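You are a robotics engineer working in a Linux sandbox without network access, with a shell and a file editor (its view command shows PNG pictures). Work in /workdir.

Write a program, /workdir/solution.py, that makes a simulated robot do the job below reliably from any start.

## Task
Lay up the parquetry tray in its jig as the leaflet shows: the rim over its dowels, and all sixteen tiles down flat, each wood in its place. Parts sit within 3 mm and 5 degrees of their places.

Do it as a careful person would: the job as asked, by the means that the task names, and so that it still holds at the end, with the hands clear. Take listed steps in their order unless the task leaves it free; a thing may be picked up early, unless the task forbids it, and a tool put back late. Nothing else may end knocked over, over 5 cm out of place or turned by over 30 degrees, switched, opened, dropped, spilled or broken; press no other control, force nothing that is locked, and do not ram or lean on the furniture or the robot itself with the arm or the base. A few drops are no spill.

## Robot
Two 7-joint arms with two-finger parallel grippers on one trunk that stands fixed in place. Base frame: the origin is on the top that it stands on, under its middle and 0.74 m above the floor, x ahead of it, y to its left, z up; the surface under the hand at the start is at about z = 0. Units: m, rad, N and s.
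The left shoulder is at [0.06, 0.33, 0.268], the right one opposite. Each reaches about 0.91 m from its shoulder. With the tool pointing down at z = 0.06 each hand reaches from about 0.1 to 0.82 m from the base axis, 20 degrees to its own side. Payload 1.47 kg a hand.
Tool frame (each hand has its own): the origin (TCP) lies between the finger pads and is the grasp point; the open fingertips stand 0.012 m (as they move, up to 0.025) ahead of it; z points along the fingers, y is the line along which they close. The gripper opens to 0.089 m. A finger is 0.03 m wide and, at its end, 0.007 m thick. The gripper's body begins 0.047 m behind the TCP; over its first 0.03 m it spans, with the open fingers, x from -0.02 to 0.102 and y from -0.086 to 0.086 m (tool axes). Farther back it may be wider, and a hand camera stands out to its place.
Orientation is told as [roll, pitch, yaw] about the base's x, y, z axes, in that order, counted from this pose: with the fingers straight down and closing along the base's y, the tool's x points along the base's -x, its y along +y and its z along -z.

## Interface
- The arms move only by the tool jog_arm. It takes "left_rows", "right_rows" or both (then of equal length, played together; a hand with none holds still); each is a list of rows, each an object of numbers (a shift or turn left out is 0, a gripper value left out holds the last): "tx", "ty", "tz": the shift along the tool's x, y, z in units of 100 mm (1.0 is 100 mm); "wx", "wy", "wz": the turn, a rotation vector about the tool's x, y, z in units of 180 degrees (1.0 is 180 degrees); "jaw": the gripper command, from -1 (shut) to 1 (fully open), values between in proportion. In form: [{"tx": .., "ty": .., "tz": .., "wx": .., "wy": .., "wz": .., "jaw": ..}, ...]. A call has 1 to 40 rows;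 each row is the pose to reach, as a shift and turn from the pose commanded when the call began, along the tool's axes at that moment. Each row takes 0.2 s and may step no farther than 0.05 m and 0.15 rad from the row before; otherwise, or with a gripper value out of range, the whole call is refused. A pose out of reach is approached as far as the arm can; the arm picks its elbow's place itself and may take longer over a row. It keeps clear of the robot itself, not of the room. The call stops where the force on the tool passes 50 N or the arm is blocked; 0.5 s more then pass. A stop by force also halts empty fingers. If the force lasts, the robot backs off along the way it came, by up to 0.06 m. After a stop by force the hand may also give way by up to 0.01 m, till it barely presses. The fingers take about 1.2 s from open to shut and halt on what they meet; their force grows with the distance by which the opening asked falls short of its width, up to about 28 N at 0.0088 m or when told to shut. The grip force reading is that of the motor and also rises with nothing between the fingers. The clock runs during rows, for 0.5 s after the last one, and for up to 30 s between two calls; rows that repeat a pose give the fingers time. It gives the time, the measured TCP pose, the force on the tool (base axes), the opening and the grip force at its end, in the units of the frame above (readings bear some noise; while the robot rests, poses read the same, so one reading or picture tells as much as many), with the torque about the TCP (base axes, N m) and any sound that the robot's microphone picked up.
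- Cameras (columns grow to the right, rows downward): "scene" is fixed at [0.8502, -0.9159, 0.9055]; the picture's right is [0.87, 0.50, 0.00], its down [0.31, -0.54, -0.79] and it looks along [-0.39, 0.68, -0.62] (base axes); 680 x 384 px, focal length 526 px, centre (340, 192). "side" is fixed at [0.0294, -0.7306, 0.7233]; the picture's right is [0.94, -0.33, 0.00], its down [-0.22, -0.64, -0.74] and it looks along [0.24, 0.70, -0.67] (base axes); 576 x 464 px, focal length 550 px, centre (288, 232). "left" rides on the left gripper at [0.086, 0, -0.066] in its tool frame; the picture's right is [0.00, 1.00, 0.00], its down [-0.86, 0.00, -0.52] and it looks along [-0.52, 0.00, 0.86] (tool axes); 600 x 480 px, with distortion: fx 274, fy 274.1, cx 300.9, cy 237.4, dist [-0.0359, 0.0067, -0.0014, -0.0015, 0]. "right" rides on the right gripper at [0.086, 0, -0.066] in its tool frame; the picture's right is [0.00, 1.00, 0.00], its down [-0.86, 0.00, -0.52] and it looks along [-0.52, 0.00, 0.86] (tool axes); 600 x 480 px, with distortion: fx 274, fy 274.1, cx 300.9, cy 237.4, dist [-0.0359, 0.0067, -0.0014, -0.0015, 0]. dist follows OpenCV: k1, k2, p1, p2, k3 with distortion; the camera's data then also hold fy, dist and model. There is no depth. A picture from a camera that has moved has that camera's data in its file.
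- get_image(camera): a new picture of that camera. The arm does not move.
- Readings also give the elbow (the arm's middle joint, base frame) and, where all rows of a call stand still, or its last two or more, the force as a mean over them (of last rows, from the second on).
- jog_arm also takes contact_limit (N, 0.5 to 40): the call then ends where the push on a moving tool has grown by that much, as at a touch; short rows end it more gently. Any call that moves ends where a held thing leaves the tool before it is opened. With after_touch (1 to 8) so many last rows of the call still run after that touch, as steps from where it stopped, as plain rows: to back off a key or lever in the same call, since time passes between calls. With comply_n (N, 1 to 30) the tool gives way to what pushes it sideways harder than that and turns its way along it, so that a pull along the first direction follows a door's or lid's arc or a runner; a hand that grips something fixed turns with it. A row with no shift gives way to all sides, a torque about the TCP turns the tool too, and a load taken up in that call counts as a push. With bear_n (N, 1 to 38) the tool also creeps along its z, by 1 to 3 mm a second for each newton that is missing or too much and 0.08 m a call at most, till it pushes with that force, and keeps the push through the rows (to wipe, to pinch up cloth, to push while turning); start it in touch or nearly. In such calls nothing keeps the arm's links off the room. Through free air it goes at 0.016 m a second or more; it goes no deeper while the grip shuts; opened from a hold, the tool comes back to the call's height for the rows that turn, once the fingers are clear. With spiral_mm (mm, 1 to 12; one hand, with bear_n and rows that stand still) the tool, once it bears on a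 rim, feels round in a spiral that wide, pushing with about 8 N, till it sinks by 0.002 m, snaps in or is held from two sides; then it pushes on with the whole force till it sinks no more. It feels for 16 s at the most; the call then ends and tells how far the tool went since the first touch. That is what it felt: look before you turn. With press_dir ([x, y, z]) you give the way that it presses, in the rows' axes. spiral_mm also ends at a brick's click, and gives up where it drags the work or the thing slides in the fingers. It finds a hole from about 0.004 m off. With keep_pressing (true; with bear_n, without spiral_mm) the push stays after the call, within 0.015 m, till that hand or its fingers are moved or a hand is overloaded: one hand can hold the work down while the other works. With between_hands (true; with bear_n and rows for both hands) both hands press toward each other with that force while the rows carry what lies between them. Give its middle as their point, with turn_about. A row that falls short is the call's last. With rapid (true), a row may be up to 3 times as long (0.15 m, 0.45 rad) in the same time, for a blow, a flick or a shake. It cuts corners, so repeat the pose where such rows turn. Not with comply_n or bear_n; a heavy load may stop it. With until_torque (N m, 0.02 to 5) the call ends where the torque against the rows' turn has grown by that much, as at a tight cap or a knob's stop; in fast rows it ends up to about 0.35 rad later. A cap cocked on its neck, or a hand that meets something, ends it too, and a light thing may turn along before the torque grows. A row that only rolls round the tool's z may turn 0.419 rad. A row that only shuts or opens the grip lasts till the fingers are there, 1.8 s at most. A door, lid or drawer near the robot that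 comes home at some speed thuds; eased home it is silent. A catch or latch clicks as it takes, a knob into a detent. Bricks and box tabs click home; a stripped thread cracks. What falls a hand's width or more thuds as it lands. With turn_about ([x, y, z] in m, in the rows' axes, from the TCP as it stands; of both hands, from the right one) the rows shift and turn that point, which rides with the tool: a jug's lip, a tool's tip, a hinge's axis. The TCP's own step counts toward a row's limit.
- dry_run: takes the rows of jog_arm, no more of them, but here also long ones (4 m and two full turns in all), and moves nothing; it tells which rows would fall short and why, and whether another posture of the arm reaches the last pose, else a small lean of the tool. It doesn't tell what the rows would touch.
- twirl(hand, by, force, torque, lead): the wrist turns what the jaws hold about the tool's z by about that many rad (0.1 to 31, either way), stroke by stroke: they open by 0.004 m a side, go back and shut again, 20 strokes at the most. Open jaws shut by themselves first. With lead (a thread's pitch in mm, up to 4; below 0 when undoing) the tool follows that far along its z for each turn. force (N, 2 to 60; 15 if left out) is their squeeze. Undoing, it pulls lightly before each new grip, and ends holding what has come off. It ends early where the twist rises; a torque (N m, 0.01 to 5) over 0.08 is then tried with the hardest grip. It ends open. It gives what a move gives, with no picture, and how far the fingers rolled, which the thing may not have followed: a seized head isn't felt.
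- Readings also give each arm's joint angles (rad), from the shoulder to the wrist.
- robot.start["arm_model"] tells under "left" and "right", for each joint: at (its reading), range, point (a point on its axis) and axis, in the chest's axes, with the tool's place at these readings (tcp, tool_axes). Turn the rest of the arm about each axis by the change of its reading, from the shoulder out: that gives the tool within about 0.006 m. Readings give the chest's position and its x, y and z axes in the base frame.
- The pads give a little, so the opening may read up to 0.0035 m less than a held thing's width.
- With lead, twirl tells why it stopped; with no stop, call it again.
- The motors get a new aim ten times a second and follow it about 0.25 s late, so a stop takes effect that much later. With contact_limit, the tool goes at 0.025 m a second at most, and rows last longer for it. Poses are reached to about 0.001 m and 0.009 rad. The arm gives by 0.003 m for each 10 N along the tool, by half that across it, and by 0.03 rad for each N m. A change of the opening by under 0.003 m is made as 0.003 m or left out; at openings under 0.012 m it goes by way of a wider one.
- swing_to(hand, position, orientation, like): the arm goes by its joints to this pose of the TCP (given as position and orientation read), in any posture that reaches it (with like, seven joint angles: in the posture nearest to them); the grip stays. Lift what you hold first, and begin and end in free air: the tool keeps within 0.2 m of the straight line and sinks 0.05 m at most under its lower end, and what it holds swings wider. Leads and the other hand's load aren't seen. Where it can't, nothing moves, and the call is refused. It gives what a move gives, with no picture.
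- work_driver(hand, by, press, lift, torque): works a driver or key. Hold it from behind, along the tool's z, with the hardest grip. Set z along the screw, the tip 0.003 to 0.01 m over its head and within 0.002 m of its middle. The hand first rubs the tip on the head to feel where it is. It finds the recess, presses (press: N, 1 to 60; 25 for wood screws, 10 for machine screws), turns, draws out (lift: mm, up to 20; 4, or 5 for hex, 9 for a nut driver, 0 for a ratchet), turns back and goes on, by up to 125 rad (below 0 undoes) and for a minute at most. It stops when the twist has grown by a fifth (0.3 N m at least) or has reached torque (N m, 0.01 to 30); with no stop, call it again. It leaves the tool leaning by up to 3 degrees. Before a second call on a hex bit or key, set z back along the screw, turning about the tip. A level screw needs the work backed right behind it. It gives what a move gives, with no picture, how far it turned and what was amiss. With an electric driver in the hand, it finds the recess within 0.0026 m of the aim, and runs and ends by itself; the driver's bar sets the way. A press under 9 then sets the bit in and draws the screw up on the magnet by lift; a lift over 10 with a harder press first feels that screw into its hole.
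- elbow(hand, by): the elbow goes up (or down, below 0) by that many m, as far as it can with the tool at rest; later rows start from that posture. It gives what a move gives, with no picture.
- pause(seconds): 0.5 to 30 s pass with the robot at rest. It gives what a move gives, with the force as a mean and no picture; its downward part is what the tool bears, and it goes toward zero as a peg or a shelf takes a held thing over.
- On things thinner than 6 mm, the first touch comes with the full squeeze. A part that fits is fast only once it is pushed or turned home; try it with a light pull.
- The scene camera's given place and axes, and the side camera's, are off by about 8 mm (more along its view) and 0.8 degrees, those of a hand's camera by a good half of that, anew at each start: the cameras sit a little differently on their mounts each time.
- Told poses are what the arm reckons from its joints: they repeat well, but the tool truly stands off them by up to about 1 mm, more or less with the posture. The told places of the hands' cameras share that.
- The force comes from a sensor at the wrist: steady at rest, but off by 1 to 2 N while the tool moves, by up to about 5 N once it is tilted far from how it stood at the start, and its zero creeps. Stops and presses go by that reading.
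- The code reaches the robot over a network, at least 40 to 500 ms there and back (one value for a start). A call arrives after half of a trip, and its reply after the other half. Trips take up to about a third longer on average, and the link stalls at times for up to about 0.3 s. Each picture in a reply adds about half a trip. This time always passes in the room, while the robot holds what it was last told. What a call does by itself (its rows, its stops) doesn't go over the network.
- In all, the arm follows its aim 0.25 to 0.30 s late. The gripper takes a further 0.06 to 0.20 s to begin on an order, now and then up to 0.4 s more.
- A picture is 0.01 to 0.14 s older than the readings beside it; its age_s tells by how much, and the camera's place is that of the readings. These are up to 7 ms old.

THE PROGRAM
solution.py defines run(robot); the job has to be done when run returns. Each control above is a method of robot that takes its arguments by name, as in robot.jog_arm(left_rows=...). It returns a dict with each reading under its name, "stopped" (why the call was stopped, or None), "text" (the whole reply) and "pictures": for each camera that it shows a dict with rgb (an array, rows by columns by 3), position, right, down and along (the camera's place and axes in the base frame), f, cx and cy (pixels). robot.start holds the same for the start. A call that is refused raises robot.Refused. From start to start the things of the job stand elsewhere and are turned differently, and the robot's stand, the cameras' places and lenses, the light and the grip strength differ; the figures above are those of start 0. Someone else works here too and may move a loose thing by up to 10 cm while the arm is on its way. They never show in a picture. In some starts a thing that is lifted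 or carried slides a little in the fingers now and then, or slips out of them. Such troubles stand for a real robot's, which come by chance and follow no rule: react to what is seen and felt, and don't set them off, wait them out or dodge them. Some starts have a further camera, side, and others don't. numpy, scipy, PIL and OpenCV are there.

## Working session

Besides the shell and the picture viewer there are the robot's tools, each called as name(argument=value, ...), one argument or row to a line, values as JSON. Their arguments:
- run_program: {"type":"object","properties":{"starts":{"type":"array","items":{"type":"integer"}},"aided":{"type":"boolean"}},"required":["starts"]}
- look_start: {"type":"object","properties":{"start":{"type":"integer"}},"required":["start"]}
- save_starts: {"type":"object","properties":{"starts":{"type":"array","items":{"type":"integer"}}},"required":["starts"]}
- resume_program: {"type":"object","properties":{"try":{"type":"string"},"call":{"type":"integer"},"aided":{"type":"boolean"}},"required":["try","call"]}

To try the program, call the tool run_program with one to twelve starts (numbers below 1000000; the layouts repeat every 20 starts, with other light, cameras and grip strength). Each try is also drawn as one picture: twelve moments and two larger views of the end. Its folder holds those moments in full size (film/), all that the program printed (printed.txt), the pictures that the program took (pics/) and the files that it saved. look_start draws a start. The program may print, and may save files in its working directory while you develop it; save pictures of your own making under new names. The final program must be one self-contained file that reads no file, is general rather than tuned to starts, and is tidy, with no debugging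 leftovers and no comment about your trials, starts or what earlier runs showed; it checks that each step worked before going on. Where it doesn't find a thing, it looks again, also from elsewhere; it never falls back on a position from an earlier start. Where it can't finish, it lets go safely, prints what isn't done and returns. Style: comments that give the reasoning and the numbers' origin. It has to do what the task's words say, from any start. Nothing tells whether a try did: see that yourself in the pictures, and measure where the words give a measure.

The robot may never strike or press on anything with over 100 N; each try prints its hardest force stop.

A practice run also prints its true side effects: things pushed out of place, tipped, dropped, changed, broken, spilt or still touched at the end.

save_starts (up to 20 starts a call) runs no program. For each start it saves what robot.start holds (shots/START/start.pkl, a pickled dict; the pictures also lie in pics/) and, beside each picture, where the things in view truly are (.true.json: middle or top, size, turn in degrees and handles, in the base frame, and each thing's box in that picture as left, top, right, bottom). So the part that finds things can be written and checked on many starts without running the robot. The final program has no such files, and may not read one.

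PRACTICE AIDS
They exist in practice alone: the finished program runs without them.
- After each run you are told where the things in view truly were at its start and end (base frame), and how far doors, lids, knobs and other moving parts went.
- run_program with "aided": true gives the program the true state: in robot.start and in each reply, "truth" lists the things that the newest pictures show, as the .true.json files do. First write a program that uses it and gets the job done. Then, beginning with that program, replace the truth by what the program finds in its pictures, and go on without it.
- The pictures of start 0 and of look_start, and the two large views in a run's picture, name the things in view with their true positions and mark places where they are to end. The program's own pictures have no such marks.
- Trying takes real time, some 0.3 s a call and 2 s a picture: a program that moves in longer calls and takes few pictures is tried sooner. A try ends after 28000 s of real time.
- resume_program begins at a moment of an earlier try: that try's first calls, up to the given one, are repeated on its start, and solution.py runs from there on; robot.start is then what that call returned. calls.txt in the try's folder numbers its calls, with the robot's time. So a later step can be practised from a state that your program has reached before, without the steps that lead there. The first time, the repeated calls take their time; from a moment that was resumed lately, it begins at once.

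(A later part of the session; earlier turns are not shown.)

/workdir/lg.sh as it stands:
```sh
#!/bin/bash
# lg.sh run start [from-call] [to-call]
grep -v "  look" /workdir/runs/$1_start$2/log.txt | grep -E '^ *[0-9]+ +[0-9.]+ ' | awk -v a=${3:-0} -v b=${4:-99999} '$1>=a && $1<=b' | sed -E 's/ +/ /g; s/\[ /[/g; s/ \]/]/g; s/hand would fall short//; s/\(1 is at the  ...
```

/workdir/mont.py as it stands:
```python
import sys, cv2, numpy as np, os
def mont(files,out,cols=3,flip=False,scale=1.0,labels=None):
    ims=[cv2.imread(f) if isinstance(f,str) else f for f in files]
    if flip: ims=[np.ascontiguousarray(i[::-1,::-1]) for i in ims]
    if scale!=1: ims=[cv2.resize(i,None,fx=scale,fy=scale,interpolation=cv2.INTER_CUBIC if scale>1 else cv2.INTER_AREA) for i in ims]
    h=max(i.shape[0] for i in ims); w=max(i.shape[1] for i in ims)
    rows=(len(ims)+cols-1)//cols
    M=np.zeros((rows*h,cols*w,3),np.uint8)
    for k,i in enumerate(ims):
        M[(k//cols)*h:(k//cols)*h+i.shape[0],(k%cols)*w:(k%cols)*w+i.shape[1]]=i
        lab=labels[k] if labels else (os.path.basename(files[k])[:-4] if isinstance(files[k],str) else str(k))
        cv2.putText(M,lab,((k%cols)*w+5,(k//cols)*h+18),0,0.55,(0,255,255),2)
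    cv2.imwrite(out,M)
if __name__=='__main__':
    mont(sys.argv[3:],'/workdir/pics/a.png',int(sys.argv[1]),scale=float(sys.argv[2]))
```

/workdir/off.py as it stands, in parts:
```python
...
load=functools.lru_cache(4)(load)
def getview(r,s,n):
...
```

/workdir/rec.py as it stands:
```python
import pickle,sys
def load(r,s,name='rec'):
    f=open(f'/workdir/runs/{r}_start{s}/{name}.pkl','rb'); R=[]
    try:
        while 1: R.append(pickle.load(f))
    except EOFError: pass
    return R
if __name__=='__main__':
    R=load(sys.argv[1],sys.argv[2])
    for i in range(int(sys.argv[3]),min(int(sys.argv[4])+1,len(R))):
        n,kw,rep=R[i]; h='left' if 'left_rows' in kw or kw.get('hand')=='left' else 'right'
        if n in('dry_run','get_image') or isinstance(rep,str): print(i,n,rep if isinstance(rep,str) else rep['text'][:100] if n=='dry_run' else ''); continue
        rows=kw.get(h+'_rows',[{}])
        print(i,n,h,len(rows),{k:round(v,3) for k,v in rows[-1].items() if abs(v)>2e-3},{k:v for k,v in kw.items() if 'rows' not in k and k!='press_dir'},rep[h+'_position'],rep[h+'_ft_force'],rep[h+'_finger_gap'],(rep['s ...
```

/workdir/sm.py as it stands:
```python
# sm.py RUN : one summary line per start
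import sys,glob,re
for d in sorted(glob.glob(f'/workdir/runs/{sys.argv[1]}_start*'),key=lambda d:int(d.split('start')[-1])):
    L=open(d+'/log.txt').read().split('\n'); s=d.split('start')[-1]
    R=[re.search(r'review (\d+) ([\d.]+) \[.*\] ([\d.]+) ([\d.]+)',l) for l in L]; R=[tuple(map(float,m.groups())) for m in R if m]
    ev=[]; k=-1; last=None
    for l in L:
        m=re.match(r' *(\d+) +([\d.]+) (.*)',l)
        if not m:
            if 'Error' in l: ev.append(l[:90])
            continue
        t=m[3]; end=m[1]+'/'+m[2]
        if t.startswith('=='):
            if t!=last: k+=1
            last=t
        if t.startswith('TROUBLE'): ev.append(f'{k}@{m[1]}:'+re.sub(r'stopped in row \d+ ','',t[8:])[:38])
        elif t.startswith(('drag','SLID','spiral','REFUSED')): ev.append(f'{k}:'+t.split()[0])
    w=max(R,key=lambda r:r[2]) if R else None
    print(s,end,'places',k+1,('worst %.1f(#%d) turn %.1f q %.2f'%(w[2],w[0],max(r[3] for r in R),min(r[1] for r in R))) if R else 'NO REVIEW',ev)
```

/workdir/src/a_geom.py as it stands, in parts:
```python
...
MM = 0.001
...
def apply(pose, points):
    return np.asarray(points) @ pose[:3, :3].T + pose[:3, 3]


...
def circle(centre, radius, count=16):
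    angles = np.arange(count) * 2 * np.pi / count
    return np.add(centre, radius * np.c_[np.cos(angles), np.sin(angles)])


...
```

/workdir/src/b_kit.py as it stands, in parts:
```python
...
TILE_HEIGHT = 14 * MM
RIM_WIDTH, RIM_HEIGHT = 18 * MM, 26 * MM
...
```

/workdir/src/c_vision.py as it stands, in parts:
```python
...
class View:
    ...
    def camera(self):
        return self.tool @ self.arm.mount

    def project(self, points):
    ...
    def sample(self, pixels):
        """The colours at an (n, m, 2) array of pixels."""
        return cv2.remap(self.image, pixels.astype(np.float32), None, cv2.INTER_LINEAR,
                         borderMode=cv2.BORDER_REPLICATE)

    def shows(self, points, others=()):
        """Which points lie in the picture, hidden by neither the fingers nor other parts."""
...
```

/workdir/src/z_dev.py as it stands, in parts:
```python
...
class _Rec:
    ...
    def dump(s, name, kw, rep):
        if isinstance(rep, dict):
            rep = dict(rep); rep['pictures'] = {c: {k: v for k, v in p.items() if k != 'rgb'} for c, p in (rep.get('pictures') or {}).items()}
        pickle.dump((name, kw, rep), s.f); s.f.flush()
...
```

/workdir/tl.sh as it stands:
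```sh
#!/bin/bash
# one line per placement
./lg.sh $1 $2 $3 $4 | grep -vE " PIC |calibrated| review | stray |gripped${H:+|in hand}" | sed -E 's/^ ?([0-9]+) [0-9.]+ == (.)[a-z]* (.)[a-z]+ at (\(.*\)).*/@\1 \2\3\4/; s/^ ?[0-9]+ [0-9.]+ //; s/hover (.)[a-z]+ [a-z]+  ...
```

run_program(
  starts=[40,41,42,44,45,49,52,53,55,56,57,59],
)

```text
start 40: the program ran to its end; ended at 1337 s after 780 calls; force stops 0; side effects: none; picture: runs/018_start40/film.png
truly, at the start (base frame, m): rim rail middle [0.475, 0.18, 0.013], turned -82.0 degrees; rim end middle [0.337, -0.381, 0.013], turned -88.0 degrees; rim rail middle [0.486, -0.01, 0.013], turned -90.0 degrees; rim end middle [0.384, 0.588, 0.013], turned 61.0 degrees; maple tile middle [0.465, 0.342, 0.007], turned -121.0 degrees; maple tile middle [0.386, -0.142, 0.007], turned -61.0 degrees; maple tile middle [0.386, 0.434, 0.007], turned -120.0 degrees; maple tile middle [0.125, -0.135, 0.007], turned -45.0 degrees; maple tile middle [0.307, 0.342, 0.007], turned -120.0 degrees; maple tile middle [0.386, -0.234, 0.007], turned -57.0 degrees; walnut tile middle [0.149, 0.252, 0.007], turned -104.0 degrees; walnut tile middle [0.465, 0.434, 0.007], turned -119.0 degrees; walnut tile middle [0.202, 0.429, 0.007], turned -139.0 degrees; walnut tile middle [0.31, -0.262, 0.007], turned -93.0 degrees; walnut tile middle [0.557, -0.205, 0.007], turned -62.0 degrees; walnut tile middle [0.386, 0.342, 0.007], turned -119.0 degrees
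truly, at the end (base frame, m): rim rail middle [0.406, 0.101, 0.032], turned 90.0 degrees; rim end middle [0.31, -0.02, 0.032], turned -90.0 degrees; rim rail middle [0.214, 0.101, 0.032], turned -90.0 degrees; rim end middle [0.31, 0.221, 0.032], turned 90.0 degrees; maple tile middle [0.332, 0.114, 0.026], turned 60.0 degrees; maple tile middle [0.289, 0.188, 0.026], turned -120.0 degrees; maple tile middle [0.245, 0.113, 0.026], turned -120.0 degrees; maple tile middle [0.288, 0.038, 0.026], turned -120.0 degrees; maple tile middle [0.375, 0.038, 0.026], turned 60.0 degrees; maple tile middle [0.245, 0.163, 0.026], turned -120.0 degrees; walnut tile middle [0.332, 0.038, 0.026], turned -60.0 degrees; walnut tile middle [0.288, 0.114, 0.026], turned 120.0 degrees; walnut tile middle [0.245, 0.038, 0.026], turned 120.0 degrees; walnut tile middle [0.332, 0.188, 0.026], turned -60.0 degrees; walnut tile middle [0.375, 0.163, 0.026], turned -60.0 degrees; walnut tile middle [0.375, 0.114, 0.026], turned 120.0 degrees
Laid, but not seen within 3 mm and 5 degrees of its place: cherry tile at (0, -100) mm in the jig

start 41: the program ran to its end; ended at 1194 s after 684 calls; force stops 0; side effects: none; picture: runs/018_start41/film.png
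truly, at the start (base frame, m): rim rail middle [0.482, 0.094, 0.013], turned -77.0 degrees; rim end middle [0.272, -0.492, 0.013], turned -97.0 degrees; rim rail middle [0.483, -0.094, 0.013], turned -80.0 degrees; rim end middle [0.293, 0.459, 0.013], turned 92.0 degrees; maple tile middle [0.465, 0.242, 0.007], turned -121.0 degrees; maple tile middle [0.383, -0.23, 0.007], turned -69.0 degrees; maple tile middle [0.386, 0.334, 0.007], turned -120.0 degrees; maple tile middle [0.217, -0.226, 0.007], turned -83.0 degrees; maple tile middle [0.307, 0.242, 0.007], turned -120.0 degrees; maple tile middle [0.386, -0.334, 0.007], turned -57.0 degrees; walnut tile middle [0.145, 0.236, 0.007], turned -139.0 degrees; walnut tile middle [0.549, 0.262, 0.007], turned -119.0 degrees; walnut tile middle [0.214, 0.337, 0.007], turned -115.0 degrees; walnut tile middle [0.307, -0.334, 0.007], turned -62.0 degrees; walnut tile middle [0.544, -0.342, 0.007], turned -42.0 degrees; walnut tile middle [0.387, 0.242, 0.007], turned -114.0 degrees
truly, at the end (base frame, m): rim rail middle [0.406, 0.0, 0.032], turned 90.0 degrees; rim end middle [0.31, -0.122, 0.032], turned -90.0 degrees; rim rail middle [0.214, 0.0, 0.032], turned -90.0 degrees; rim end middle [0.31, 0.12, 0.032], turned 90.0 degrees; maple tile middle [0.332, 0.014, 0.026], turned -120.0 degrees; maple tile middle [0.245, 0.062, 0.026], turned -120.0 degrees; maple tile middle [0.376, -0.063, 0.026], turned 61.0 degrees; maple tile middle [0.288, -0.063, 0.026], turned -119.0 degrees; maple tile middle [0.245, 0.013, 0.026], turned -120.0 degrees; maple tile middle [0.288, 0.088, 0.026], turned 60.0 degrees; walnut tile middle [0.325, 0.259, 0.007], turned -139.0 degrees; walnut tile middle [0.288, 0.014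, 0.026], turned 120.0 degrees; walnut tile middle [0.244, -0.063, 0.026], turned 120.0 degrees; walnut tile middle [0.375, 0.063, 0.026], turned -60.0 degrees; walnut tile middle [0.331, 0.088, 0.026], turned 120.0 degrees; walnut tile middle [0.375, 0.013, 0.026], turned -60.0 degrees
Stopped: it slipped out of the fingers
Not laid: walnut tile at (22, -62) mm in the jig

start 42: the program ran to its end; ended at 1112 s after 587 calls; force stops 0; side effects: none; picture: runs/018_start42/film.png
truly, at the start (base frame, m): rim rail middle [0.467, 0.094, 0.013], turned -87.0 degrees; rim end middle [0.33, -0.502, 0.013], turned -115.0 degrees; rim rail middle [0.49, -0.098, 0.013], turned -92.0 degrees; rim end middle [0.272, 0.475, 0.013], turned 105.0 degrees; maple tile middle [0.465, 0.242, 0.007], turned -121.0 degrees; maple tile middle [0.384, -0.237, 0.007], turned -79.0 degrees; maple tile middle [0.386, 0.334, 0.007], turned -120.0 degrees; maple tile middle [0.137, -0.142, 0.007], turned -56.0 degrees; maple tile middle [0.307, 0.242, 0.007], turned -120.0 degrees; maple tile middle [0.386, -0.334, 0.007], turned -57.0 degrees; walnut tile middle [0.11, 0.205, 0.007], turned -105.0 degrees; walnut tile middle [0.504, 0.338, 0.007], turned -118.0 degrees; walnut tile middle [0.209, 0.299, 0.007], turned -109.0 degrees; walnut tile middle [0.307, -0.334, 0.007], turned -62.0 degrees; walnut tile middle [0.55, -0.324, 0.007], turned -86.0 degrees; walnut tile middle [0.386, 0.242, 0.007], turned -119.0 degrees
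truly, at the end (base frame, m): rim rail middle [0.406, 0.0, 0.032], turned 90.0 degrees; rim end middle [0.31, -0.12, 0.032], turned -90.0 degrees; rim rail middle [0.214, 0.001, 0.032], turned -90.0 degrees; rim end middle [0.31, 0.121, 0.032], turned 90.0 degrees; maple tile middle [0.332, 0.014, 0.026], turned -120.0 degrees; maple tile middle [0.245, 0.063, 0.026], turned -120.0 degrees; maple tile middle [0.375, -0.061, 0.026], turned 61.0 degrees; maple tile middle [0.288, -0.062, 0.026], turned -120.0 degrees; maple tile middle [0.245, 0.013, 0.026], turned -120.0 degrees; maple tile middle [0.289, 0.088, 0.026], turned 60.0 degrees; walnut tile middle [0.245, -0.062, 0.026], turned -60.0 degrees; walnut tile middle [0.288, 0.014, 0.026], turned 120.0 degrees; walnut tile middle [0.332, -0.062, 0.026], turned 121.0 degrees; walnut tile middle [0.375, 0.063, 0.026], turned -60.0 degrees; walnut tile middle [0.332, 0.088, 0.026], turned -60.0 degrees; walnut tile middle [0.375, 0.014, 0.026], turned -60.0 degrees

start 44: the program ran to its end; ended at 946 s after 533 calls; force stops 0; side effects: none; picture: runs/018_start44/film.png
truly, at the start (base frame, m): rim rail middle [0.487, 0.107, 0.013], turned -111.0 degrees; rim end middle [0.221, -0.483, 0.013], turned -72.0 degrees; rim rail middle [0.477, -0.094, 0.013], turned -82.0 degrees; rim end middle [0.231, 0.463, 0.013], turned 89.0 degrees; maple tile middle [0.465, 0.242, 0.007], turned -121.0 degrees; maple tile middle [0.381, -0.229, 0.007], turned -78.0 degrees; maple tile middle [0.386, 0.334, 0.007], turned -120.0 degrees; maple tile middle [0.185, -0.233, 0.007], turned -68.0 degrees; maple tile middle [0.307, 0.242, 0.007], turned -120.0 degrees; maple tile middle [0.386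, -0.334, 0.007], turned -57.0 degrees; walnut tile middle [0.127, 0.207, 0.007], turned -111.0 degrees; walnut tile middle [0.474, 0.366, 0.007], turned -153.0 degrees; walnut tile middle [0.166, 0.339, 0.007], turned -134.0 degrees; walnut tile middle [0.307, -0.339, 0.007], turned -65.0 degrees; walnut tile middle [0.551, -0.283, 0.007], turned -71.0 degrees; walnut tile middle [0.386, 0.242, 0.007], turned -119.0 degrees
truly, at the end (base frame, m): rim rail middle [0.406, 0.0, 0.032], turned 90.0 degrees; rim end middle [0.31, -0.121, 0.032], turned -90.0 degrees; rim rail middle [0.214, -0.001, 0.032], turned -90.0 degrees; rim end middle [0.309, 0.121, 0.032], turned 90.0 degrees; maple tile middle [0.332, 0.014, 0.026], turned -120.0 degrees; maple tile middle [0.244, 0.062, 0.026], turned -120.0 degrees; maple tile middle [0.376, -0.062, 0.026], turned 61.0 degrees; maple tile middle [0.288, -0.064, 0.026], turned -119.0 degrees; maple tile middle [0.244, 0.013, 0.026], turned -120.0 degrees; maple tile middle [0.288, 0.088, 0.026], turned 60.0 degrees; walnut tile middle [0.244, -0.063, 0.026], turned -60.0 degrees; walnut tile middle [0.287, 0.015, 0.026], turned 120.0 degrees; walnut tile middle [0.166, 0.339, 0.007], turned -134.0 degrees; walnut tile middle [0.374, 0.063, 0.026], turned -60.0 degrees; walnut tile middle [0.331, 0.088, 0.026], turned 120.0 degrees; walnut tile middle [0.376, 0.013, 0.026], turned -60.0 degrees
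Stopped: it no longer lies where it was seen
Not laid: walnut tile at (22, -62) mm in the jig

start 45: the program ran to its end; ended at 1045 s after 598 calls; force stops 0; side effects: none; picture: runs/018_start45/film.png
truly, at the start (base frame, m): rim rail middle [0.484, -0.001, 0.013], turned -96.0 degrees; rim end middle [0.321, -0.573, 0.013], turned -107.0 degrees; rim rail middle [0.479, -0.198, 0.013], turned -76.0 degrees; rim end middle [0.338, 0.358, 0.013], turned 93.0 degrees; maple tile middle [0.465, 0.142, 0.007], turned -121.0 degrees; maple tile middle [0.386, -0.342, 0.007], turned -61.0 degrees; maple tile middle [0.386, 0.234, 0.007], turned -120.0 degrees; maple tile middle [0.179, -0.336, 0.007], turned -47.0 degrees; maple tile middle [0.312, 0.117, 0.007], turned -106.0 degrees; maple tile middle [0.386, -0.434, 0.007], turned -57.0 degrees; walnut tile middle [0.137, 0.083, 0.007], turned -126.0 degrees; walnut tile middle [0.465, 0.234, 0.007], turned -119.0 degrees; walnut tile middle [0.16, 0.246, 0.007], turned -116.0 degrees; walnut tile middle [0.307, -0.434, 0.007], turned -62.0 degrees; walnut tile middle [0.576, -0.383, 0.007], turned -44.0 degrees; walnut tile middle [0.386, 0.142, 0.007], turned -119.0 degrees
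truly, at the end (base frame, m): rim rail middle [0.406, -0.1, 0.032], turned 90.0 degrees; rim end middle [0.31, 0.021, 0.032], turned 90.0 degrees; rim rail middle [0.214, -0.099, 0.032], turned -90.0 degrees; rim end middle [0.31, -0.22, 0.032], turned -90.0 degrees; maple tile middle [0.245, -0.037, 0.026], turned 60.0 degrees; maple tile middle [0.375, -0.162, 0.026], turned 60.0 degrees; maple tile middle [0.245, -0.087, 0.026], turned -120.0 degrees; maple tile middle [0.288, -0.162, 0.026], turned 60.0 degrees; maple tile middle [0.289, -0.012, 0.026], turned -120.0 degrees; maple tile middle [0.332, -0.086, 0.026], turned 60.0 degrees; walnut tile middle [0.288, -0.086, 0.026], turned 120.0 degrees; walnut tile middle [0.332, -0.012, 0.026], turned 120.0 degrees; walnut tile middle [0.332, -0.162, 0.026], turned -60.0 degrees; walnut tile middle [0.245, -0.162, 0.026], turned 120.0 degrees; walnut tile middle [0.375, -0.086, 0.026], turned -60.0 degrees; walnut tile middle [0.375, -0.037, 0.026], turned -60.0 degrees

start 49: the program ran to its end; ended at 798 s after 516 calls; force stops 0; side effects: none; picture: runs/018_start49/film.png
truly, at the start (base frame, m): rim rail middle [0.459, 0.107, 0.013], turned -90.0 degrees; rim end middle [0.22, -0.493, 0.013], turned -83.0 degrees; rim rail middle [0.529, -0.117, 0.013], turned -92.0 degrees; rim end middle [0.422, 0.475, 0.013], turned 94.0 degrees; maple tile middle [0.465, 0.242, 0.007], turned -121.0 degrees; maple tile middle [0.386, -0.242, 0.007], turned -61.0 degrees; maple tile middle [0.386, 0.334, 0.007], turned -120.0 degrees; maple tile middle [0.179, -0.249, 0.007], turned -25.0 degrees; maple tile middle [0.316, 0.216, 0.007], turned -102.0 degrees; maple tile middle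 [0.387, -0.346, 0.007], turned -61.0 degrees; walnut tile middle [0.118, 0.131, 0.007], turned -121.0 degrees; walnut tile middle [0.511, 0.358, 0.007], turned -100.0 degrees; walnut tile middle [0.165, 0.278, 0.007], turned -104.0 degrees; walnut tile middle [0.307, -0.334, 0.007], turned -62.0 degrees; walnut tile middle [0.466, -0.365, 0.007], turned -77.0 degrees; walnut tile middle [0.386, 0.242, 0.007], turned -119.0 degrees
truly, at the end (base frame, m): rim rail middle [0.214, 0.0, 0.032], turned -90.0 degrees; rim end middle [0.31, -0.12, 0.032], turned -90.0 degrees; rim rail middle [0.405, 0.0, 0.032], turned 90.0 degrees; rim end middle [0.31, 0.12, 0.032], turned 90.0 degrees; maple tile middle [0.245, 0.013, 0.026], turned -120.0 degrees; maple tile middle [0.245, 0.063, 0.026], turned -120.0 degrees; maple tile middle [0.332, 0.014, 0.026], turned -120.0 degrees; maple tile middle [0.288, -0.062, 0.026], turned 60.0 degrees; maple tile middle [0.375, -0.062, 0.026], turned -120.0 degrees; maple tile middle [0.288, 0.088, 0.026], turned 60.0 degrees; walnut tile middle [0.245, -0.062, 0.026], turned 120.0 degrees; walnut tile middle [0.288, 0.014, 0.026], turned 120.0 degrees; walnut tile middle [0.332, -0.061, 0.026], turned -59.0 degrees; walnut tile middle [0.374, 0.063, 0.026], turned -60.0 degrees; walnut tile middle [0.331, 0.088, 0.026], turned -60.0 degrees; walnut tile middle [0.375, 0.014, 0.026], turned -60.0 degrees

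start 52: the program ran to its end; ended at 854 s after 514 calls; force stops 0; side effects: none; picture: runs/018_start52/film.png
truly, at the start (base frame, m): rim rail middle [0.484, 0.204, 0.013], turned -94.0 degrees; rim end middle [0.299, -0.406, 0.013], turned -65.0 degrees; rim rail middle [0.505, -0.009, 0.013], turned -92.0 degrees; rim end middle [0.248, 0.577, 0.013], turned 70.0 degrees; maple tile middle [0.465, 0.342, 0.007], turned -121.0 degrees; maple tile middle [0.386, -0.142, 0.007], turned -61.0 degrees; maple tile middle [0.386, 0.434, 0.007], turned -120.0 degrees; maple tile middle [0.17, -0.126, 0.007], turned -71.0 degrees; maple tile middle [0.307, 0.342, 0.007], turned -120.0 degrees; maple tile middle [0.386, -0.234, 0.007], turned -57.0 degrees; walnut tile middle [0.224, 0.313, 0.007], turned -100.0 degrees; walnut tile middle [0.554, 0.408, 0.007], turned -98.0 degrees; walnut tile middle [0.195, 0.422, 0.007], turned -125.0 degrees; walnut tile middle [0.307, -0.234, 0.007], turned -62.0 degrees; walnut tile middle [0.5, -0.251, 0.007], turned -39.0 degrees; walnut tile middle [0.386, 0.342, 0.007], turned -119.0 degrees
truly, at the end (base frame, m): rim rail middle [0.406, 0.101, 0.032], turned 90.0 degrees; rim end middle [0.31, -0.02, 0.032], turned -90.0 degrees; rim rail middle [0.214, 0.101, 0.032], turned -90.0 degrees; rim end middle [0.31, 0.221, 0.032], turned 90.0 degrees; maple tile middle [0.332, 0.114, 0.026], turned -120.0 degrees; maple tile middle [0.288, 0.188, 0.026], turned 60.0 degrees; maple tile middle [0.375, 0.038, 0.026], turned 60.0 degrees; maple tile middle [0.245, 0.113, 0.026], turned -120.0 degrees; maple tile middle [0.288, 0.039, 0.026], turned -119.0 degrees; maple tile middle [0.245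, 0.163, 0.026], turned 60.0 degrees; walnut tile middle [0.332, 0.04, 0.026], turned 120.0 degrees; walnut tile middle [0.288, 0.114, 0.026], turned 120.0 degrees; walnut tile middle [0.245, 0.038, 0.026], turned 120.0 degrees; walnut tile middle [0.374, 0.163, 0.026], turned 120.0 degrees; walnut tile middle [0.331, 0.188, 0.026], turned 120.0 degrees; walnut tile middle [0.375, 0.114, 0.026], turned 120.0 degrees

start 53: the program ran to its end; ended at 830 s after 520 calls; force stops 0; side effects: none; picture: runs/018_start53/film.png
truly, at the start (base frame, m): rim rail middle [0.492, 0.1, 0.013], turned -84.0 degrees; rim end middle [0.249, -0.488, 0.013], turned -74.0 degrees; rim rail middle [0.479, -0.089, 0.013], turned -82.0 degrees; rim end middle [0.279, 0.485, 0.013], turned 96.0 degrees; maple tile middle [0.465, 0.242, 0.007], turned -121.0 degrees; maple tile middle [0.38, -0.231, 0.007], turned -77.0 degrees; maple tile middle [0.386, 0.334, 0.007], turned -120.0 degrees; maple tile middle [0.18, -0.229, 0.007], turned -69.0 degrees; maple tile middle [0.307, 0.242, 0.007], turned -120.0 degrees; maple tile middle [0.386, -0.334, 0.007], turned -57.0 degrees; walnut tile middle [0.157, 0.232, 0.007], turned -140.0 degrees; walnut tile middle [0.486, 0.344, 0.007], turned -93.0 degrees; walnut tile middle [0.22, 0.336, 0.007], turned -131.0 degrees; walnut tile middle [0.307, -0.334, 0.007], turned -62.0 degrees; walnut tile middle [0.47, -0.375, 0.007], turned -56.0 degrees; walnut tile middle [0.386, 0.242, 0.007], turned -119.0 degrees
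truly, at the end (base frame, m): rim rail middle [0.406, 0.0, 0.032], turned 90.0 degrees; rim end middle [0.31, -0.12, 0.032], turned -90.0 degrees; rim rail middle [0.214, 0.001, 0.032], turned -90.0 degrees; rim end middle [0.31, 0.121, 0.032], turned 90.0 degrees; maple tile middle [0.332, 0.014, 0.026], turned -120.0 degrees; maple tile middle [0.245, 0.063, 0.026], turned -120.0 degrees; maple tile middle [0.375, -0.061, 0.026], turned 61.0 degrees; maple tile middle [0.288, -0.062, 0.026], turned -120.0 degrees; maple tile middle [0.245, 0.013, 0.026], turned -120.0 degrees; maple tile middle [0.289, 0.088, 0.026], turned 60.0 degrees; walnut tile middle [0.332, -0.061, 0.026], turned 120.0 degrees; walnut tile middle [0.288, 0.014, 0.026], turned 120.0 degrees; walnut tile middle [0.245, -0.062, 0.026], turned 120.0 degrees; walnut tile middle [0.374, 0.063, 0.026], turned -60.0 degrees; walnut tile middle [0.331, 0.088, 0.026], turned 120.0 degrees; walnut tile middle [0.375, 0.014, 0.026], turned -60.0 degrees

start 55: the program ran to its end; ended at 897 s after 576 calls; force stops 0; side effects: none; picture: runs/018_start55/film.png
truly, at the start (base frame, m): rim rail middle [0.496, 0.079, 0.013], turned -94.0 degrees; rim end middle [0.392, -0.491, 0.013], turned -90.0 degrees; rim rail middle [0.475, -0.109, 0.013], turned -90.0 degrees; rim end middle [0.456, 0.485, 0.013], turned 67.0 degrees; maple tile middle [0.471, 0.227, 0.007], turned -137.0 degrees; maple tile middle [0.392, -0.214, 0.007], turned -74.0 degrees; maple tile middle [0.39, 0.333, 0.007], turned -104.0 degrees; maple tile middle [0.126, -0.209, 0.007], turned -87.0 degrees; maple tile middle [0.304, 0.218, 0.007], turned -113.0 degrees; maple tile middle [0.386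, -0.334, 0.007], turned -57.0 degrees; walnut tile middle [0.142, 0.211, 0.007], turned -120.0 degrees; walnut tile middle [0.599, 0.301, 0.007], turned -101.0 degrees; walnut tile middle [0.183, 0.338, 0.007], turned -149.0 degrees; walnut tile middle [0.307, -0.334, 0.007], turned -62.0 degrees; walnut tile middle [0.511, -0.344, 0.007], turned -35.0 degrees; walnut tile middle [0.386, 0.242, 0.007], turned -119.0 degrees
truly, at the end (base frame, m): rim rail middle [0.406, 0.0, 0.032], turned 90.0 degrees; rim end middle [0.31, -0.12, 0.032], turned -90.0 degrees; rim rail middle [0.214, 0.001, 0.032], turned -90.0 degrees; rim end middle [0.31, 0.121, 0.032], turned 90.0 degrees; maple tile middle [0.245, 0.013, 0.026], turned -120.0 degrees; maple tile middle [0.245, 0.063, 0.026], turned -120.0 degrees; maple tile middle [0.332, 0.014, 0.026], turned -120.0 degrees; maple tile middle [0.288, -0.062, 0.026], turned -120.0 degrees; maple tile middle [0.375, -0.062, 0.026], turned -120.0 degrees; maple tile middle [0.289, 0.088, 0.026], turned 60.0 degrees; walnut tile middle [0.245, -0.062, 0.026], turned -60.0 degrees; walnut tile middle [0.288, 0.014, 0.026], turned 120.0 degrees; walnut tile middle [0.332, -0.062, 0.026], turned 119.0 degrees; walnut tile middle [0.375, 0.014, 0.026], turned 120.0 degrees; walnut tile middle [0.332, 0.088, 0.026], turned 120.0 degrees; walnut tile middle [0.375, 0.063, 0.026], turned -60.0 degrees

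start 56: the program ran to its end; ended at 1058 s after 570 calls; force stops 0; side effects: none; picture: runs/018_start56/film.png
truly, at the start (base frame, m): rim rail middle [0.461, 0.083, 0.013], turned -84.0 degrees; rim end middle [0.263, -0.479, 0.013], turned -101.0 degrees; rim rail middle [0.482, -0.109, 0.013], turned -86.0 degrees; rim end middle [0.424, 0.466, 0.013], turned 98.0 degrees; maple tile middle [0.465, 0.242, 0.007], turned -121.0 degrees; maple tile middle [0.386, -0.242, 0.007], turned -61.0 degrees; maple tile middle [0.386, 0.334, 0.007], turned -120.0 degrees; maple tile middle [0.106, -0.188, 0.007], turned -53.0 degrees; maple tile middle [0.307, 0.242, 0.007], turned -120.0 degrees; maple tile middle [0.386, -0.334, 0.007], turned -57.0 degrees; walnut tile middle [0.095, 0.161, 0.007], turned -118.0 degrees; walnut tile middle [0.529, 0.34, 0.007], turned -102.0 degrees; walnut tile middle [0.231, 0.253, 0.007], turned -111.0 degrees; walnut tile middle [0.307, -0.334, 0.007], turned -62.0 degrees; walnut tile middle [0.487, -0.333, 0.007], turned -97.0 degrees; walnut tile middle [0.386, 0.242, 0.007], turned -119.0 degrees
truly, at the end (base frame, m): rim rail middle [0.214, 0.0, 0.032], turned -90.0 degrees; rim end middle [0.31, -0.12, 0.032], turned -90.0 degrees; rim rail middle [0.405, 0.001, 0.032], turned 90.0 degrees; rim end middle [0.31, 0.12, 0.032], turned 90.0 degrees; maple tile middle [0.332, 0.014, 0.026], turned -120.0 degrees; maple tile middle [0.245, 0.063, 0.026], turned -120.0 degrees; maple tile middle [0.375, -0.062, 0.026], turned 60.0 degrees; maple tile middle [0.288, -0.062, 0.026], turned -119.0 degrees; maple tile middle [0.245, 0.013, 0.026], turned -120.0 degrees; maple tile middle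 [0.288, 0.088, 0.026], turned 60.0 degrees; walnut tile middle [0.331, -0.062, 0.026], turned 120.0 degrees; walnut tile middle [0.375, 0.014, 0.026], turned 120.0 degrees; walnut tile middle [0.245, -0.062, 0.026], turned -60.0 degrees; walnut tile middle [0.374, 0.063, 0.026], turned -60.0 degrees; walnut tile middle [0.331, 0.088, 0.026], turned -60.0 degrees; walnut tile middle [0.288, 0.014, 0.026], turned 120.0 degrees

start 57: the program ran to its end; ended at 945 s after 546 calls; force stops 0; side effects: none; picture: runs/018_start57/film.png
truly, at the start (base frame, m): rim rail middle [0.467, 0.088, 0.013], turned -96.0 degrees; rim end middle [0.354, -0.457, 0.013], turned -88.0 degrees; rim rail middle [0.494, -0.109, 0.013], turned -89.0 degrees; rim end middle [0.306, 0.495, 0.013], turned 88.0 degrees; maple tile middle [0.465, 0.242, 0.007], turned -121.0 degrees; maple tile middle [0.386, -0.242, 0.007], turned -61.0 degrees; maple tile middle [0.386, 0.334, 0.007], turned -120.0 degrees; maple tile middle [0.166, -0.211, 0.007], turned -88.0 degrees; maple tile middle [0.307, 0.242, 0.007], turned -120.0 degrees; maple tile middle [0.386, -0.334, 0.007], turned -57.0 degrees; walnut tile middle [0.187, 0.222, 0.007], turned -157.0 degrees; walnut tile middle [0.493, 0.366, 0.007], turned -145.0 degrees; walnut tile middle [0.203, 0.328, 0.007], turned -132.0 degrees; walnut tile middle [0.307, -0.334, 0.007], turned -62.0 degrees; walnut tile middle [0.492, -0.342, 0.007], turned -85.0 degrees; walnut tile middle [0.386, 0.242, 0.007], turned -119.0 degrees
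truly, at the end (base frame, m): rim rail middle [0.405, 0.0, 0.032], turned 90.0 degrees; rim end middle [0.31, -0.12, 0.032], turned -90.0 degrees; rim rail middle [0.214, 0.001, 0.032], turned -90.0 degrees; rim end middle [0.31, 0.121, 0.032], turned 90.0 degrees; maple tile middle [0.332, 0.014, 0.026], turned -120.0 degrees; maple tile middle [0.245, 0.063, 0.026], turned -120.0 degrees; maple tile middle [0.375, -0.062, 0.026], turned 60.0 degrees; maple tile middle [0.288, -0.062, 0.026], turned -120.0 degrees; maple tile middle [0.245, 0.013, 0.026], turned -120.0 degrees; maple tile middle [0.288, 0.088, 0.026], turned 60.0 degrees; walnut tile middle [0.245, -0.062, 0.026], turned 120.0 degrees; walnut tile middle [0.288, 0.014, 0.026], turned 120.0 degrees; walnut tile middle [0.332, -0.062, 0.026], turned 119.0 degrees; walnut tile middle [0.375, 0.063, 0.026], turned -60.0 degrees; walnut tile middle [0.331, 0.088, 0.026], turned -60.0 degrees; walnut tile middle [0.375, 0.013, 0.026], turned -60.0 degrees

start 59: the program ran to its end; ended at 992 s after 535 calls; force stops 0; side effects: none; picture: runs/018_start59/film.png
truly, at the start (base frame, m): rim rail middle [0.503, 0.099, 0.013], turned -85.0 degrees; rim end middle [0.442, -0.473, 0.013], turned -87.0 degrees; rim rail middle [0.488, -0.101, 0.013], turned -88.0 degrees; rim end middle [0.381, 0.482, 0.013], turned 90.0 degrees; maple tile middle [0.465, 0.242, 0.007], turned -121.0 degrees; maple tile middle [0.386, -0.242, 0.007], turned -61.0 degrees; maple tile middle [0.386, 0.334, 0.007], turned -120.0 degrees; maple tile middle [0.189, -0.232, 0.007], turned -48.0 degrees; maple tile middle [0.307, 0.242, 0.007], turned -120.0 degrees; maple tile middle [0.386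, -0.334, 0.007], turned -57.0 degrees; walnut tile middle [0.183, 0.228, 0.007], turned -112.0 degrees; walnut tile middle [0.461, 0.352, 0.007], turned -106.0 degrees; walnut tile middle [0.171, 0.353, 0.007], turned -144.0 degrees; walnut tile middle [0.307, -0.334, 0.007], turned -62.0 degrees; walnut tile middle [0.554, -0.295, 0.007], turned -75.0 degrees; walnut tile middle [0.385, 0.218, 0.007], turned -112.0 degrees
truly, at the end (base frame, m): rim rail middle [0.406, 0.0, 0.032], turned 90.0 degrees; rim end middle [0.31, -0.119, 0.032], turned -90.0 degrees; rim rail middle [0.214, 0.001, 0.032], turned -90.0 degrees; rim end middle [0.31, 0.121, 0.032], turned 90.0 degrees; maple tile middle [0.332, 0.014, 0.026], turned -120.0 degrees; maple tile middle [0.245, 0.063, 0.026], turned -120.0 degrees; maple tile middle [0.375, -0.062, 0.026], turned 61.0 degrees; maple tile middle [0.288, -0.062, 0.026], turned -120.0 degrees; maple tile middle [0.245, 0.014, 0.026], turned -120.0 degrees; maple tile middle [0.289, 0.088, 0.026], turned 60.0 degrees; walnut tile middle [0.245, -0.062, 0.026], turned -60.0 degrees; walnut tile middle [0.288, 0.014, 0.026], turned 120.0 degrees; walnut tile middle [0.332, -0.062, 0.026], turned 121.0 degrees; walnut tile middle [0.375, 0.063, 0.026], turned -60.0 degrees; walnut tile middle [0.332, 0.088, 0.026], turned -60.0 degrees; walnut tile middle [0.375, 0.014, 0.026], turned -60.0 degrees
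```

```bash
cd /workdir; python3 sm.py 018 | sed -E "s/'[0-9]+:(SLID|spiral)',? ?//g; s/it slipped out of the fingers/slip/g" | cut -c1-700; for s in 41 44; do H=1 ./tl.sh 018 $s | tail -9 | cut -c1-330; done; H=1 ./tl.sh 018 40 | tail -22 | cut -c1-260 | grep -vE "^[0-9]+ .{0,90}$"
```

```text
40 777/1325.0 places 20 worst 2.3(#10) turn 1.3 q 0.89 ['3@102:it does not sit in the fingers as it s', '3@109:slip', '13@310:the tile is not to be seen in its plac', '14@350:it no longer lies where it was seen', '14@378:it no longer lies where it was seen', '14@408:it no longer lies where it was seen', '14@437:it no longer lies where it was seen', '14@466:it no longer lies where it was seen', '14@495:it no longer lies where it was seen', '19:drag', ]
41 681/1184.6 places 20 NO REVIEW ['15@341:slip', '17@429:slip', '17@445:slip', '19@518:it no longer lies where it was seen', '19@538:it no longer lies where it was seen', '19@558:it no longer lies where it was seen', '19@581:it no longer lies where it was seen', '19@602:it no longer lies where it was seen', '19@625:it no longer lies where it was seen', '19@645:it no longer lies where it was seen', '19@681:slip']
42 583/1096.6 places 20 worst 2.3(#10) turn 1.9 q 0.77 ['2@78:the fingers did not close on it', '14@312:slip', '18@473:the right arm fell short']
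44 530/936.9 places 20 NO REVIEW ['19@431:it no longer lies where it was seen', '19@444:it no longer lies where it was seen', '19@458:it no longer lies where it was seen', '19@472:it no longer lies where it was seen', '19@486:it no longer lies where it was seen', '19@501:it no longer lies where it was seen', '19@515:it no longer lies where it was seen', '19@530:it no longer lies where it was seen']
45 594/1030.1 places 20 worst 2.4(#14) turn 1.1 q 0.85 ['4@120:slip', '6@181:slip', '6@198:the hand met something on its way down', '9@285:slip', '12@355:slip', ]
49 511/784.0 places 20 worst 2.2(#15) turn 0.7 q 0.85 []
52 511/842.0 places 20 worst 1.9(#13) turn 1.1 q 0.89 ['4@113:the fingers did not close on it', ]
53 515/814.4 places 20 worst 2.1(#4) turn 1.6 q 0.85 []
55 573/883.8 places 20 worst 2.2(#7) turn 1.3 q 0.80 ['3@100:the right arm fell short', '10@247:slip', ]
56 567/1042.7 places 20 worst 2.0(#10) turn 1.2 q 0.83 ['10@229:slip', '13@301:slip', '18@458:slip']
57 543/930.3 places 20 worst 2.1(#10) turn 1.0 q 0.86 ['16@353:the fingers did not close on it']
59 532/977.0 places 20 worst 2.5(#10) turn 0.8 q 0.83 ['17:drag', ]
492 mt(-22, -62) r[217 -226]T0 dF-0.41 cT0:2.5 cT0:0.2 S 0.82 [-0.76 -0.78] 0.65 t-0.20
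512 wt(22, -62) detour [330. 240. 0.] 35.00 l[143 236]F35 TROUBLE it no longer lies where it was seen hunt walnut tile [143.57 236.65] (array([144.47, 235.73, -0.22]), 41, 1)
530 wt(22, -62) detour [330. 240. 0.] 35.00 l[144 235]F35 TROUBLE it no longer lies where it was seen hunt walnut tile [144.58 235.62] (array([144.72, 235.74, 0.36]), -139, 1)
550 wt(22, -62) detour [330. 240. 0.] 35.00 l[145 235]F35 TROUBLE it no longer lies where it was seen hunt walnut tile [145.15 235.46] (array([144.72, 235.82, 0.23]), 41, 1)
572 wt(22, -62) detour [330. 240. 0.] 35.00 l[144 235]F35 TROUBLE it no longer lies where it was seen hunt walnut tile [144.95 235.65] (array([144.46, 235.78, 0.02]), -139, 1)
595 wt(22, -62) detour [330. 240. 0.] 35.00 l[144 235]F35 TROUBLE it no longer lies where it was seen hunt walnut tile [144.85 235.49] (array([144.44, 235.92, -0.39]), 41, 1)
616 wt(22, -62) detour [330. 240. 0.] 35.00 l[145 235]F35 TROUBLE it no longer lies where it was seen hunt walnut tile [145.06 235.77] (array([144.38, 235.61, 0.05]), 41, 1)
637 wt(22, -62) detour [330. 240. 0.] 35.00 l[145 235]F35 TROUBLE it no longer lies where it was seen hunt walnut tile [145.15 235.51] (array([144.47, 235.72, -0.18]), -139, 1)
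657 wt(22, -62) detour [330. 240. 0.] 35.00 l[144 235]T35 l[330 239]T0 STOP the held thing left th TROUBLE it slipped out of the fingers
394 mt(-22, -62) detour [370. -240. 0.] 30.00 r[184 -233]T30 r[370 -240]T0 dF-0.61 cT0:0.4 cT0:0.1 S 0.80 [-1.64 -2.83] 0.02 t0.10
425 wt(22, -62) detour [330. 400. 0.] 35.00 l[166 338]F35 TROUBLE it no longer lies where it was seen hunt walnut tile [166.3 338.53] (array([165.92, 339.28, 0.01]), -134, 1)
442 wt(22, -62) detour [330. 360. 0.] 35.00 l[165 339]F35 TROUBLE it no longer lies where it was seen hunt walnut tile [165.72 339.24] (array([165.89, 339.46, 0.42]), -134, 0)
456 wt(22, -62) detour [330. 360. 0.] 35.00 l[165 339]F35 TROUBLE it no longer lies where it was seen hunt walnut tile [165.75 339.37] (array([166.2 , 339.45, 0.66]), 46, 1)
470 wt(22, -62) detour [330. 360. 0.] 35.00 l[165 339]F35 TROUBLE it no longer lies where it was seen hunt walnut tile [165.71 339.68] (array([165.59, 339.75, -0.15]), 46, 0)
484 wt(22, -62) detour [330. 360. 0.] 35.00 l[166 339]F35 TROUBLE it no longer lies where it was seen hunt walnut tile [166. 339.67] (array([166.13, 339.49, 0.22]), -134, 1)
499 wt(22, -62) detour [330. 360. 0.] 35.00 l[166 339]F35 TROUBLE it no longer lies where it was seen hunt walnut tile [166.1 339.5] (array([166.41, 339.58, 0.9]), 46, 1)
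513 wt(22, -62) detour [330. 360. 0.] 35.00 l[165 339]F35 TROUBLE it no longer lies where it was seen hunt walnut tile [165.45 339.46] (array([166.07, 339.41, 0.59]), 46, 1)
527 wt(22, -62) detour [330. 360. 0.] 35.00 l[165 339]F35 TROUBLE it no longer lies where it was seen
187 wt(65, 62) r[556 -205]T0 SLID 0.90 [3.03 0.96 -124.49] cT3:3.6 dF-0.18 pT3.65 S 1.00 [1.29 1.24] 0.38
292 ct(43, -25) l[306 433]T0 l[464 -141]T0 dF-0.71 cF3:5.4 cF7:10.3 S 1.00 [-0.59 2.22] -0.21 TROUBLE the tile is not to be seen in its place hunt cherry tile [352.51 77.29] (array([352.49, 77.51, 19.3]), 180, 2) hunt cherry tile [309.83 100.11] None hunt cher
347 ct(-43, -25) detour [410. 440. 0.] 0.00 l[317 430]F0 TROUBLE it no longer lies where it was seen hunt cherry tile [317.62 430.68] None hunt cherry tile [309.83 100.11] None hunt cherry tile [310.11 380.11] (array([316.38, 430.51, 14.65]), -120, 8)
376 ct(-43, -25) detour [410. 440. 0.] 0.00 l[316 430]F0 TROUBLE it no longer lies where it was seen hunt cherry tile [316.55 430.44] None hunt cherry tile [309.83 100.11] None hunt cherry tile [310.11 380.11] (array([317.27, 430.27, 15.71]), 60, 7)
406 ct(-43, -25) detour [410. 440. 0.] 0.00 l[317 430]F0 TROUBLE it no longer lies where it was seen hunt cherry tile [317.21 430.38] None hunt cherry tile [309.83 100.11] None hunt cherry tile [310.11 380.11] (array([316.95, 430.75, 14.74]), -121, 6)
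435 ct(-43, -25) detour [410. 440. 0.] 0.00 l[316 430]F0 TROUBLE it no longer lies where it was seen hunt cherry tile [316.91 430.77] None hunt cherry tile [309.83 100.11] None hunt cherry tile [310.11 380.11] (array([316.76, 430.65, 14.87]), -120, 7)
464 ct(-43, -25) detour [410. 440. 0.] 0.00 l[316 430]F0 TROUBLE it no longer lies where it was seen hunt cherry tile [316.97 430.56] None hunt cherry tile [309.83 100.11] None hunt cherry tile [310.11 380.11] (array([317.82, 430.08, 16.18]), -121, 6)
493 ct(-43, -25) detour [410. 440. 0.] 0.00 l[317 430]F0 TROUBLE it no longer lies where it was seen hunt cherry tile [317.92 430.08] None hunt cherry tile [309.83 100.11] None hunt cherry tile [310.11 380.11] None hunt cherry tile [309.54 -179.89] None hunt c
554 ct(-43, -25) detour [250. -160. 0.] 30.00 r[201 -246]T30 r[250 -160]T0 dF0.09 cF3:5.4 cT7:9.5 S 0.93 [0.54 2.11] -1.79
584 wt(-65, -62) l[306 433]T0 detour [410. 320. 0.] 20.00 l[201 428]T20 l[409 319]T0 cT3:3.6 dF0.09 pT2.70 S 1.00 [-1.42 -0.31] -0.85
689 wt(22, -62) drag [148.88 251.28 -0.] [-0. -50. 0.] t0.07 hunt walnut tile [148.88 251.28] (array([146.92, 221.22, -0.06]), -104, 1) detour [370. 320. 0.] 15.00 l[147 220]T15 SLID 0.79 [-0.57 2.41 56.35] l[369 319]T0 l[369 320]T0 dF0.39 S 1 [-0. 0.] 0.00 t-
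```

```bash
cd /workdir && grep -E "^ *(29[0-9]|30[0-9]|31[0-9]) " runs/018_start40/log.txt | grep -E "PIC|look|seen|hover" | sed -E 's/ +/ /g' | cut -c1-100 | head -30; grep -E "^ *(51[0-9]) " runs/018_start41/log.txt | grep -E "PIC|look|hover" | sed -E 's/ +/ /g'| cut -c1-100;  grep -E "^ *(43[01]) " runs/018_start44/log.txt | grep -E "PIC|look|hover"| sed -E 's/ +/ /g' | cut -c1-100; ./lg.sh 018 40 | grep "review" | sed -E 's/.*review ([0-9]+).*\[/\1 [/' | tail -16 | paste -sd' '
```

```text
 292 448.0 PIC 58
 292 448.0 tile seen 0.97 [-1.58 2.07] 0.25 walnut
 294 450.4 PIC 59
 294 450.4 look walnut tile [306.69 433.44] 57.02 0.90 1.00
 294 450.4 look maple tile [306.51 341.05] 60.27 0.63 0.78
 294 450.4 hover left walnut [306.69 433.44] True [-0.69 0.15 0. 0. -0. 1.46] 57.00 0.00
 296 455.9 PIC 60
 296 455.9 look cherry tile [ 464.98 -141.96] 119.78 0.88 1.00
 296 455.9 hover left cherry [ 464.98 -141.96] True [-1.23 1.73 0. 0. 0. 3.74] 57.00 0.00
 301 463.5 PIC 61
 310 473.5 PIC 62
 310 473.5 tile seen 1.00 [-0.59 2.22] -0.21 walnut
 310 473.5 TROUBLE the tile is not to be seen in its place
 318 490.5 PIC 63
 518 807.0 PIC 93
 518 807.0 hover left walnut [143.57 236.65] False [0. 0. 0. 0. 0. 0.] 56.80 35.00
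 431 699.6 PIC 77
 431 699.6 hover left walnut [166.3 338.53] False [0. 0. 0. 0. 0. 0.] 57.60 35.00
4 ['maple', 'maple', 'maple'] 5 ['maple', 'maple', 'maple'] 6 ['walnut', 'walnut', 'walnut'] 7 ['walnut', 'walnut', None] 8 ['maple', 'maple', 'maple'] 9 ['cherry', 'cherry', 'cherry'] 10 ['walnut', 'walnut', 'walnut'] 11 ['maple', 'maple', 'maple'] 12 ['walnut', 'walnut', 'walnut'] 13 ['oak', 'cherry', 'oak'] 14 ['oak', 'cherry', 'cherry'] 15 [None, 'walnut', 'walnut'] 16 ['maple', 'maple', 'maple'] 17 ['oak', 'oak', 'oak'] 18 ['maple', 'maple', 'maple'] 19 ['oak', 'walnut', 'walnut']
```

```bash
cd /workdir && python3 - <<'E'
from off import *
ims=[]
for s,n in (('40',59),('40',62),('40',-3),('40',-1),('41',93),('44',77)):
    j,v=getview('018',s,n); ims.append(np.ascontiguousarray(v.raw[:420,:,::-1])); print(s,n,v.arm.name,v.arm.table)
mont(ims,'pics/a.png',3,scale=0.75,labels=list('abcdef'))
E
```

```text
40 59 left [169.66 197.06 218.85]
40 62 left [169.66 197.06 218.85]
40 -3 left [169.66 197.06 218.85]
40 -1 left [169.66 197.06 218.85]
41 93 left [154.88 180.38 207.26]
44 77 left [106.67 127.   136.33]
```

View /workdir/pics/a.png

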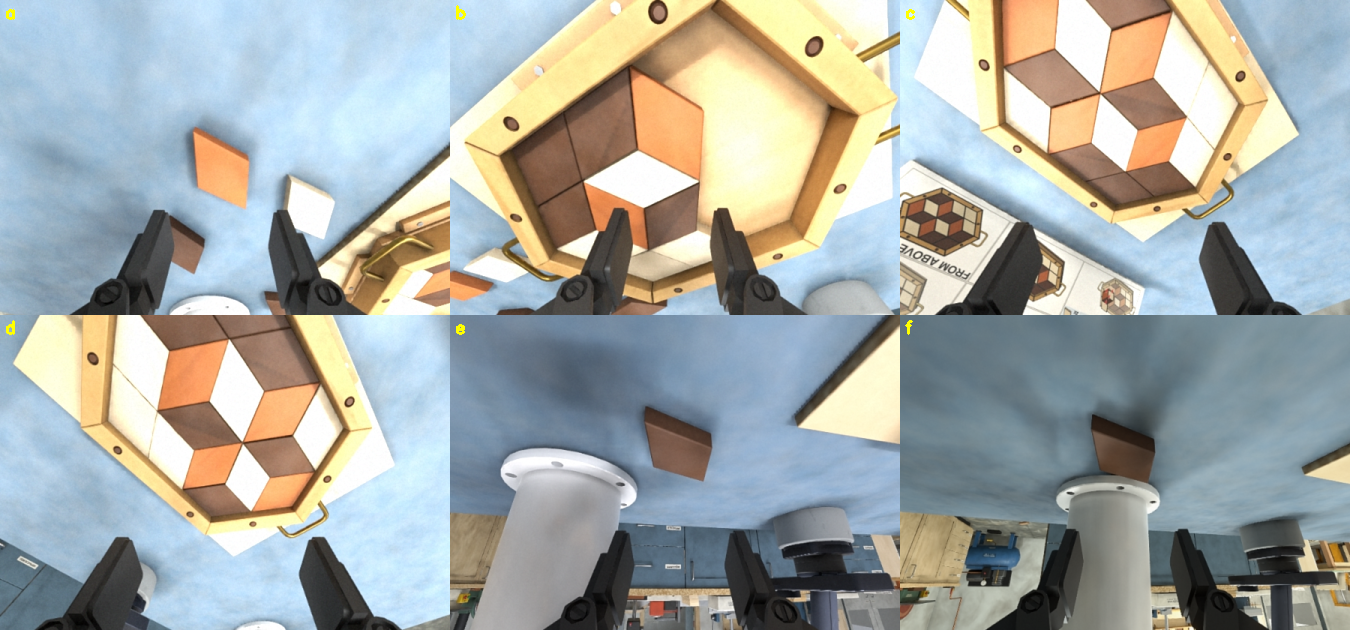

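```bash
cd /workdir && cat > t19.py <<'E'
from off import *
D=[]
for d in sorted(glob.glob('runs/01[678]_start*')):
    r,s=d[5:].split('_start'); sn=load(r,s,'snap')
    for n in range(14,min(len(sn),115)+1,2):
        j,v=getview(r,s,n)
        if j.sn['held'] or v.arm.table is None: continue
        tray=j.tray()
        for t in tray+[p for p in j.loose if not p.astray and not (s=='40')]:
            if t.kind=='tile': spots=np.vstack([circle((0,0),k*MM)*(1.5,1) for k in (5,10,14)]); z=TILE_HEIGHT
            elif t.kind=='rail': spots=np.vstack([circle((0,0),k*MM)*(6,1) for k in (3,5)]); z=RIM_HEIGHT
            else: continue
            spots=apply(t.pose,np.c_[spots,np.full(len(spots),z)])
            if np.linalg.norm(v.camera[:3,3]-t.pose[:3,3])>0.3: continue
            spots=spots[v.shows(spots,[o for o in tray if o is not t])]
            if len(spots)<20: continue
            D.append((s,v.arm.name,t.wood,t in tray,v.arm.table,np.median(v.sample(v.project(spots)[None])[0],0)))
pickle.dump(D,open('colours.pkl','wb')); print(len(D))
T={}
for s,a,w,_,t,c in D: T.setdefault((s,a),t)
print(sorted(int(t[2]) for t in T.values()))
E
python3 t19.py
```

```text
2724
[136, 148, 149, 151, 154, 159, 160, 160, 160, 165, 166, 167, 167, 169, 169, 169, 173, 175, 176, 176, 177, 177, 177, 178, 178, 180, 182, 183, 183, 184, 185, 188, 194, 195, 197, 200, 204, 207, 207, 218, 243]
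```

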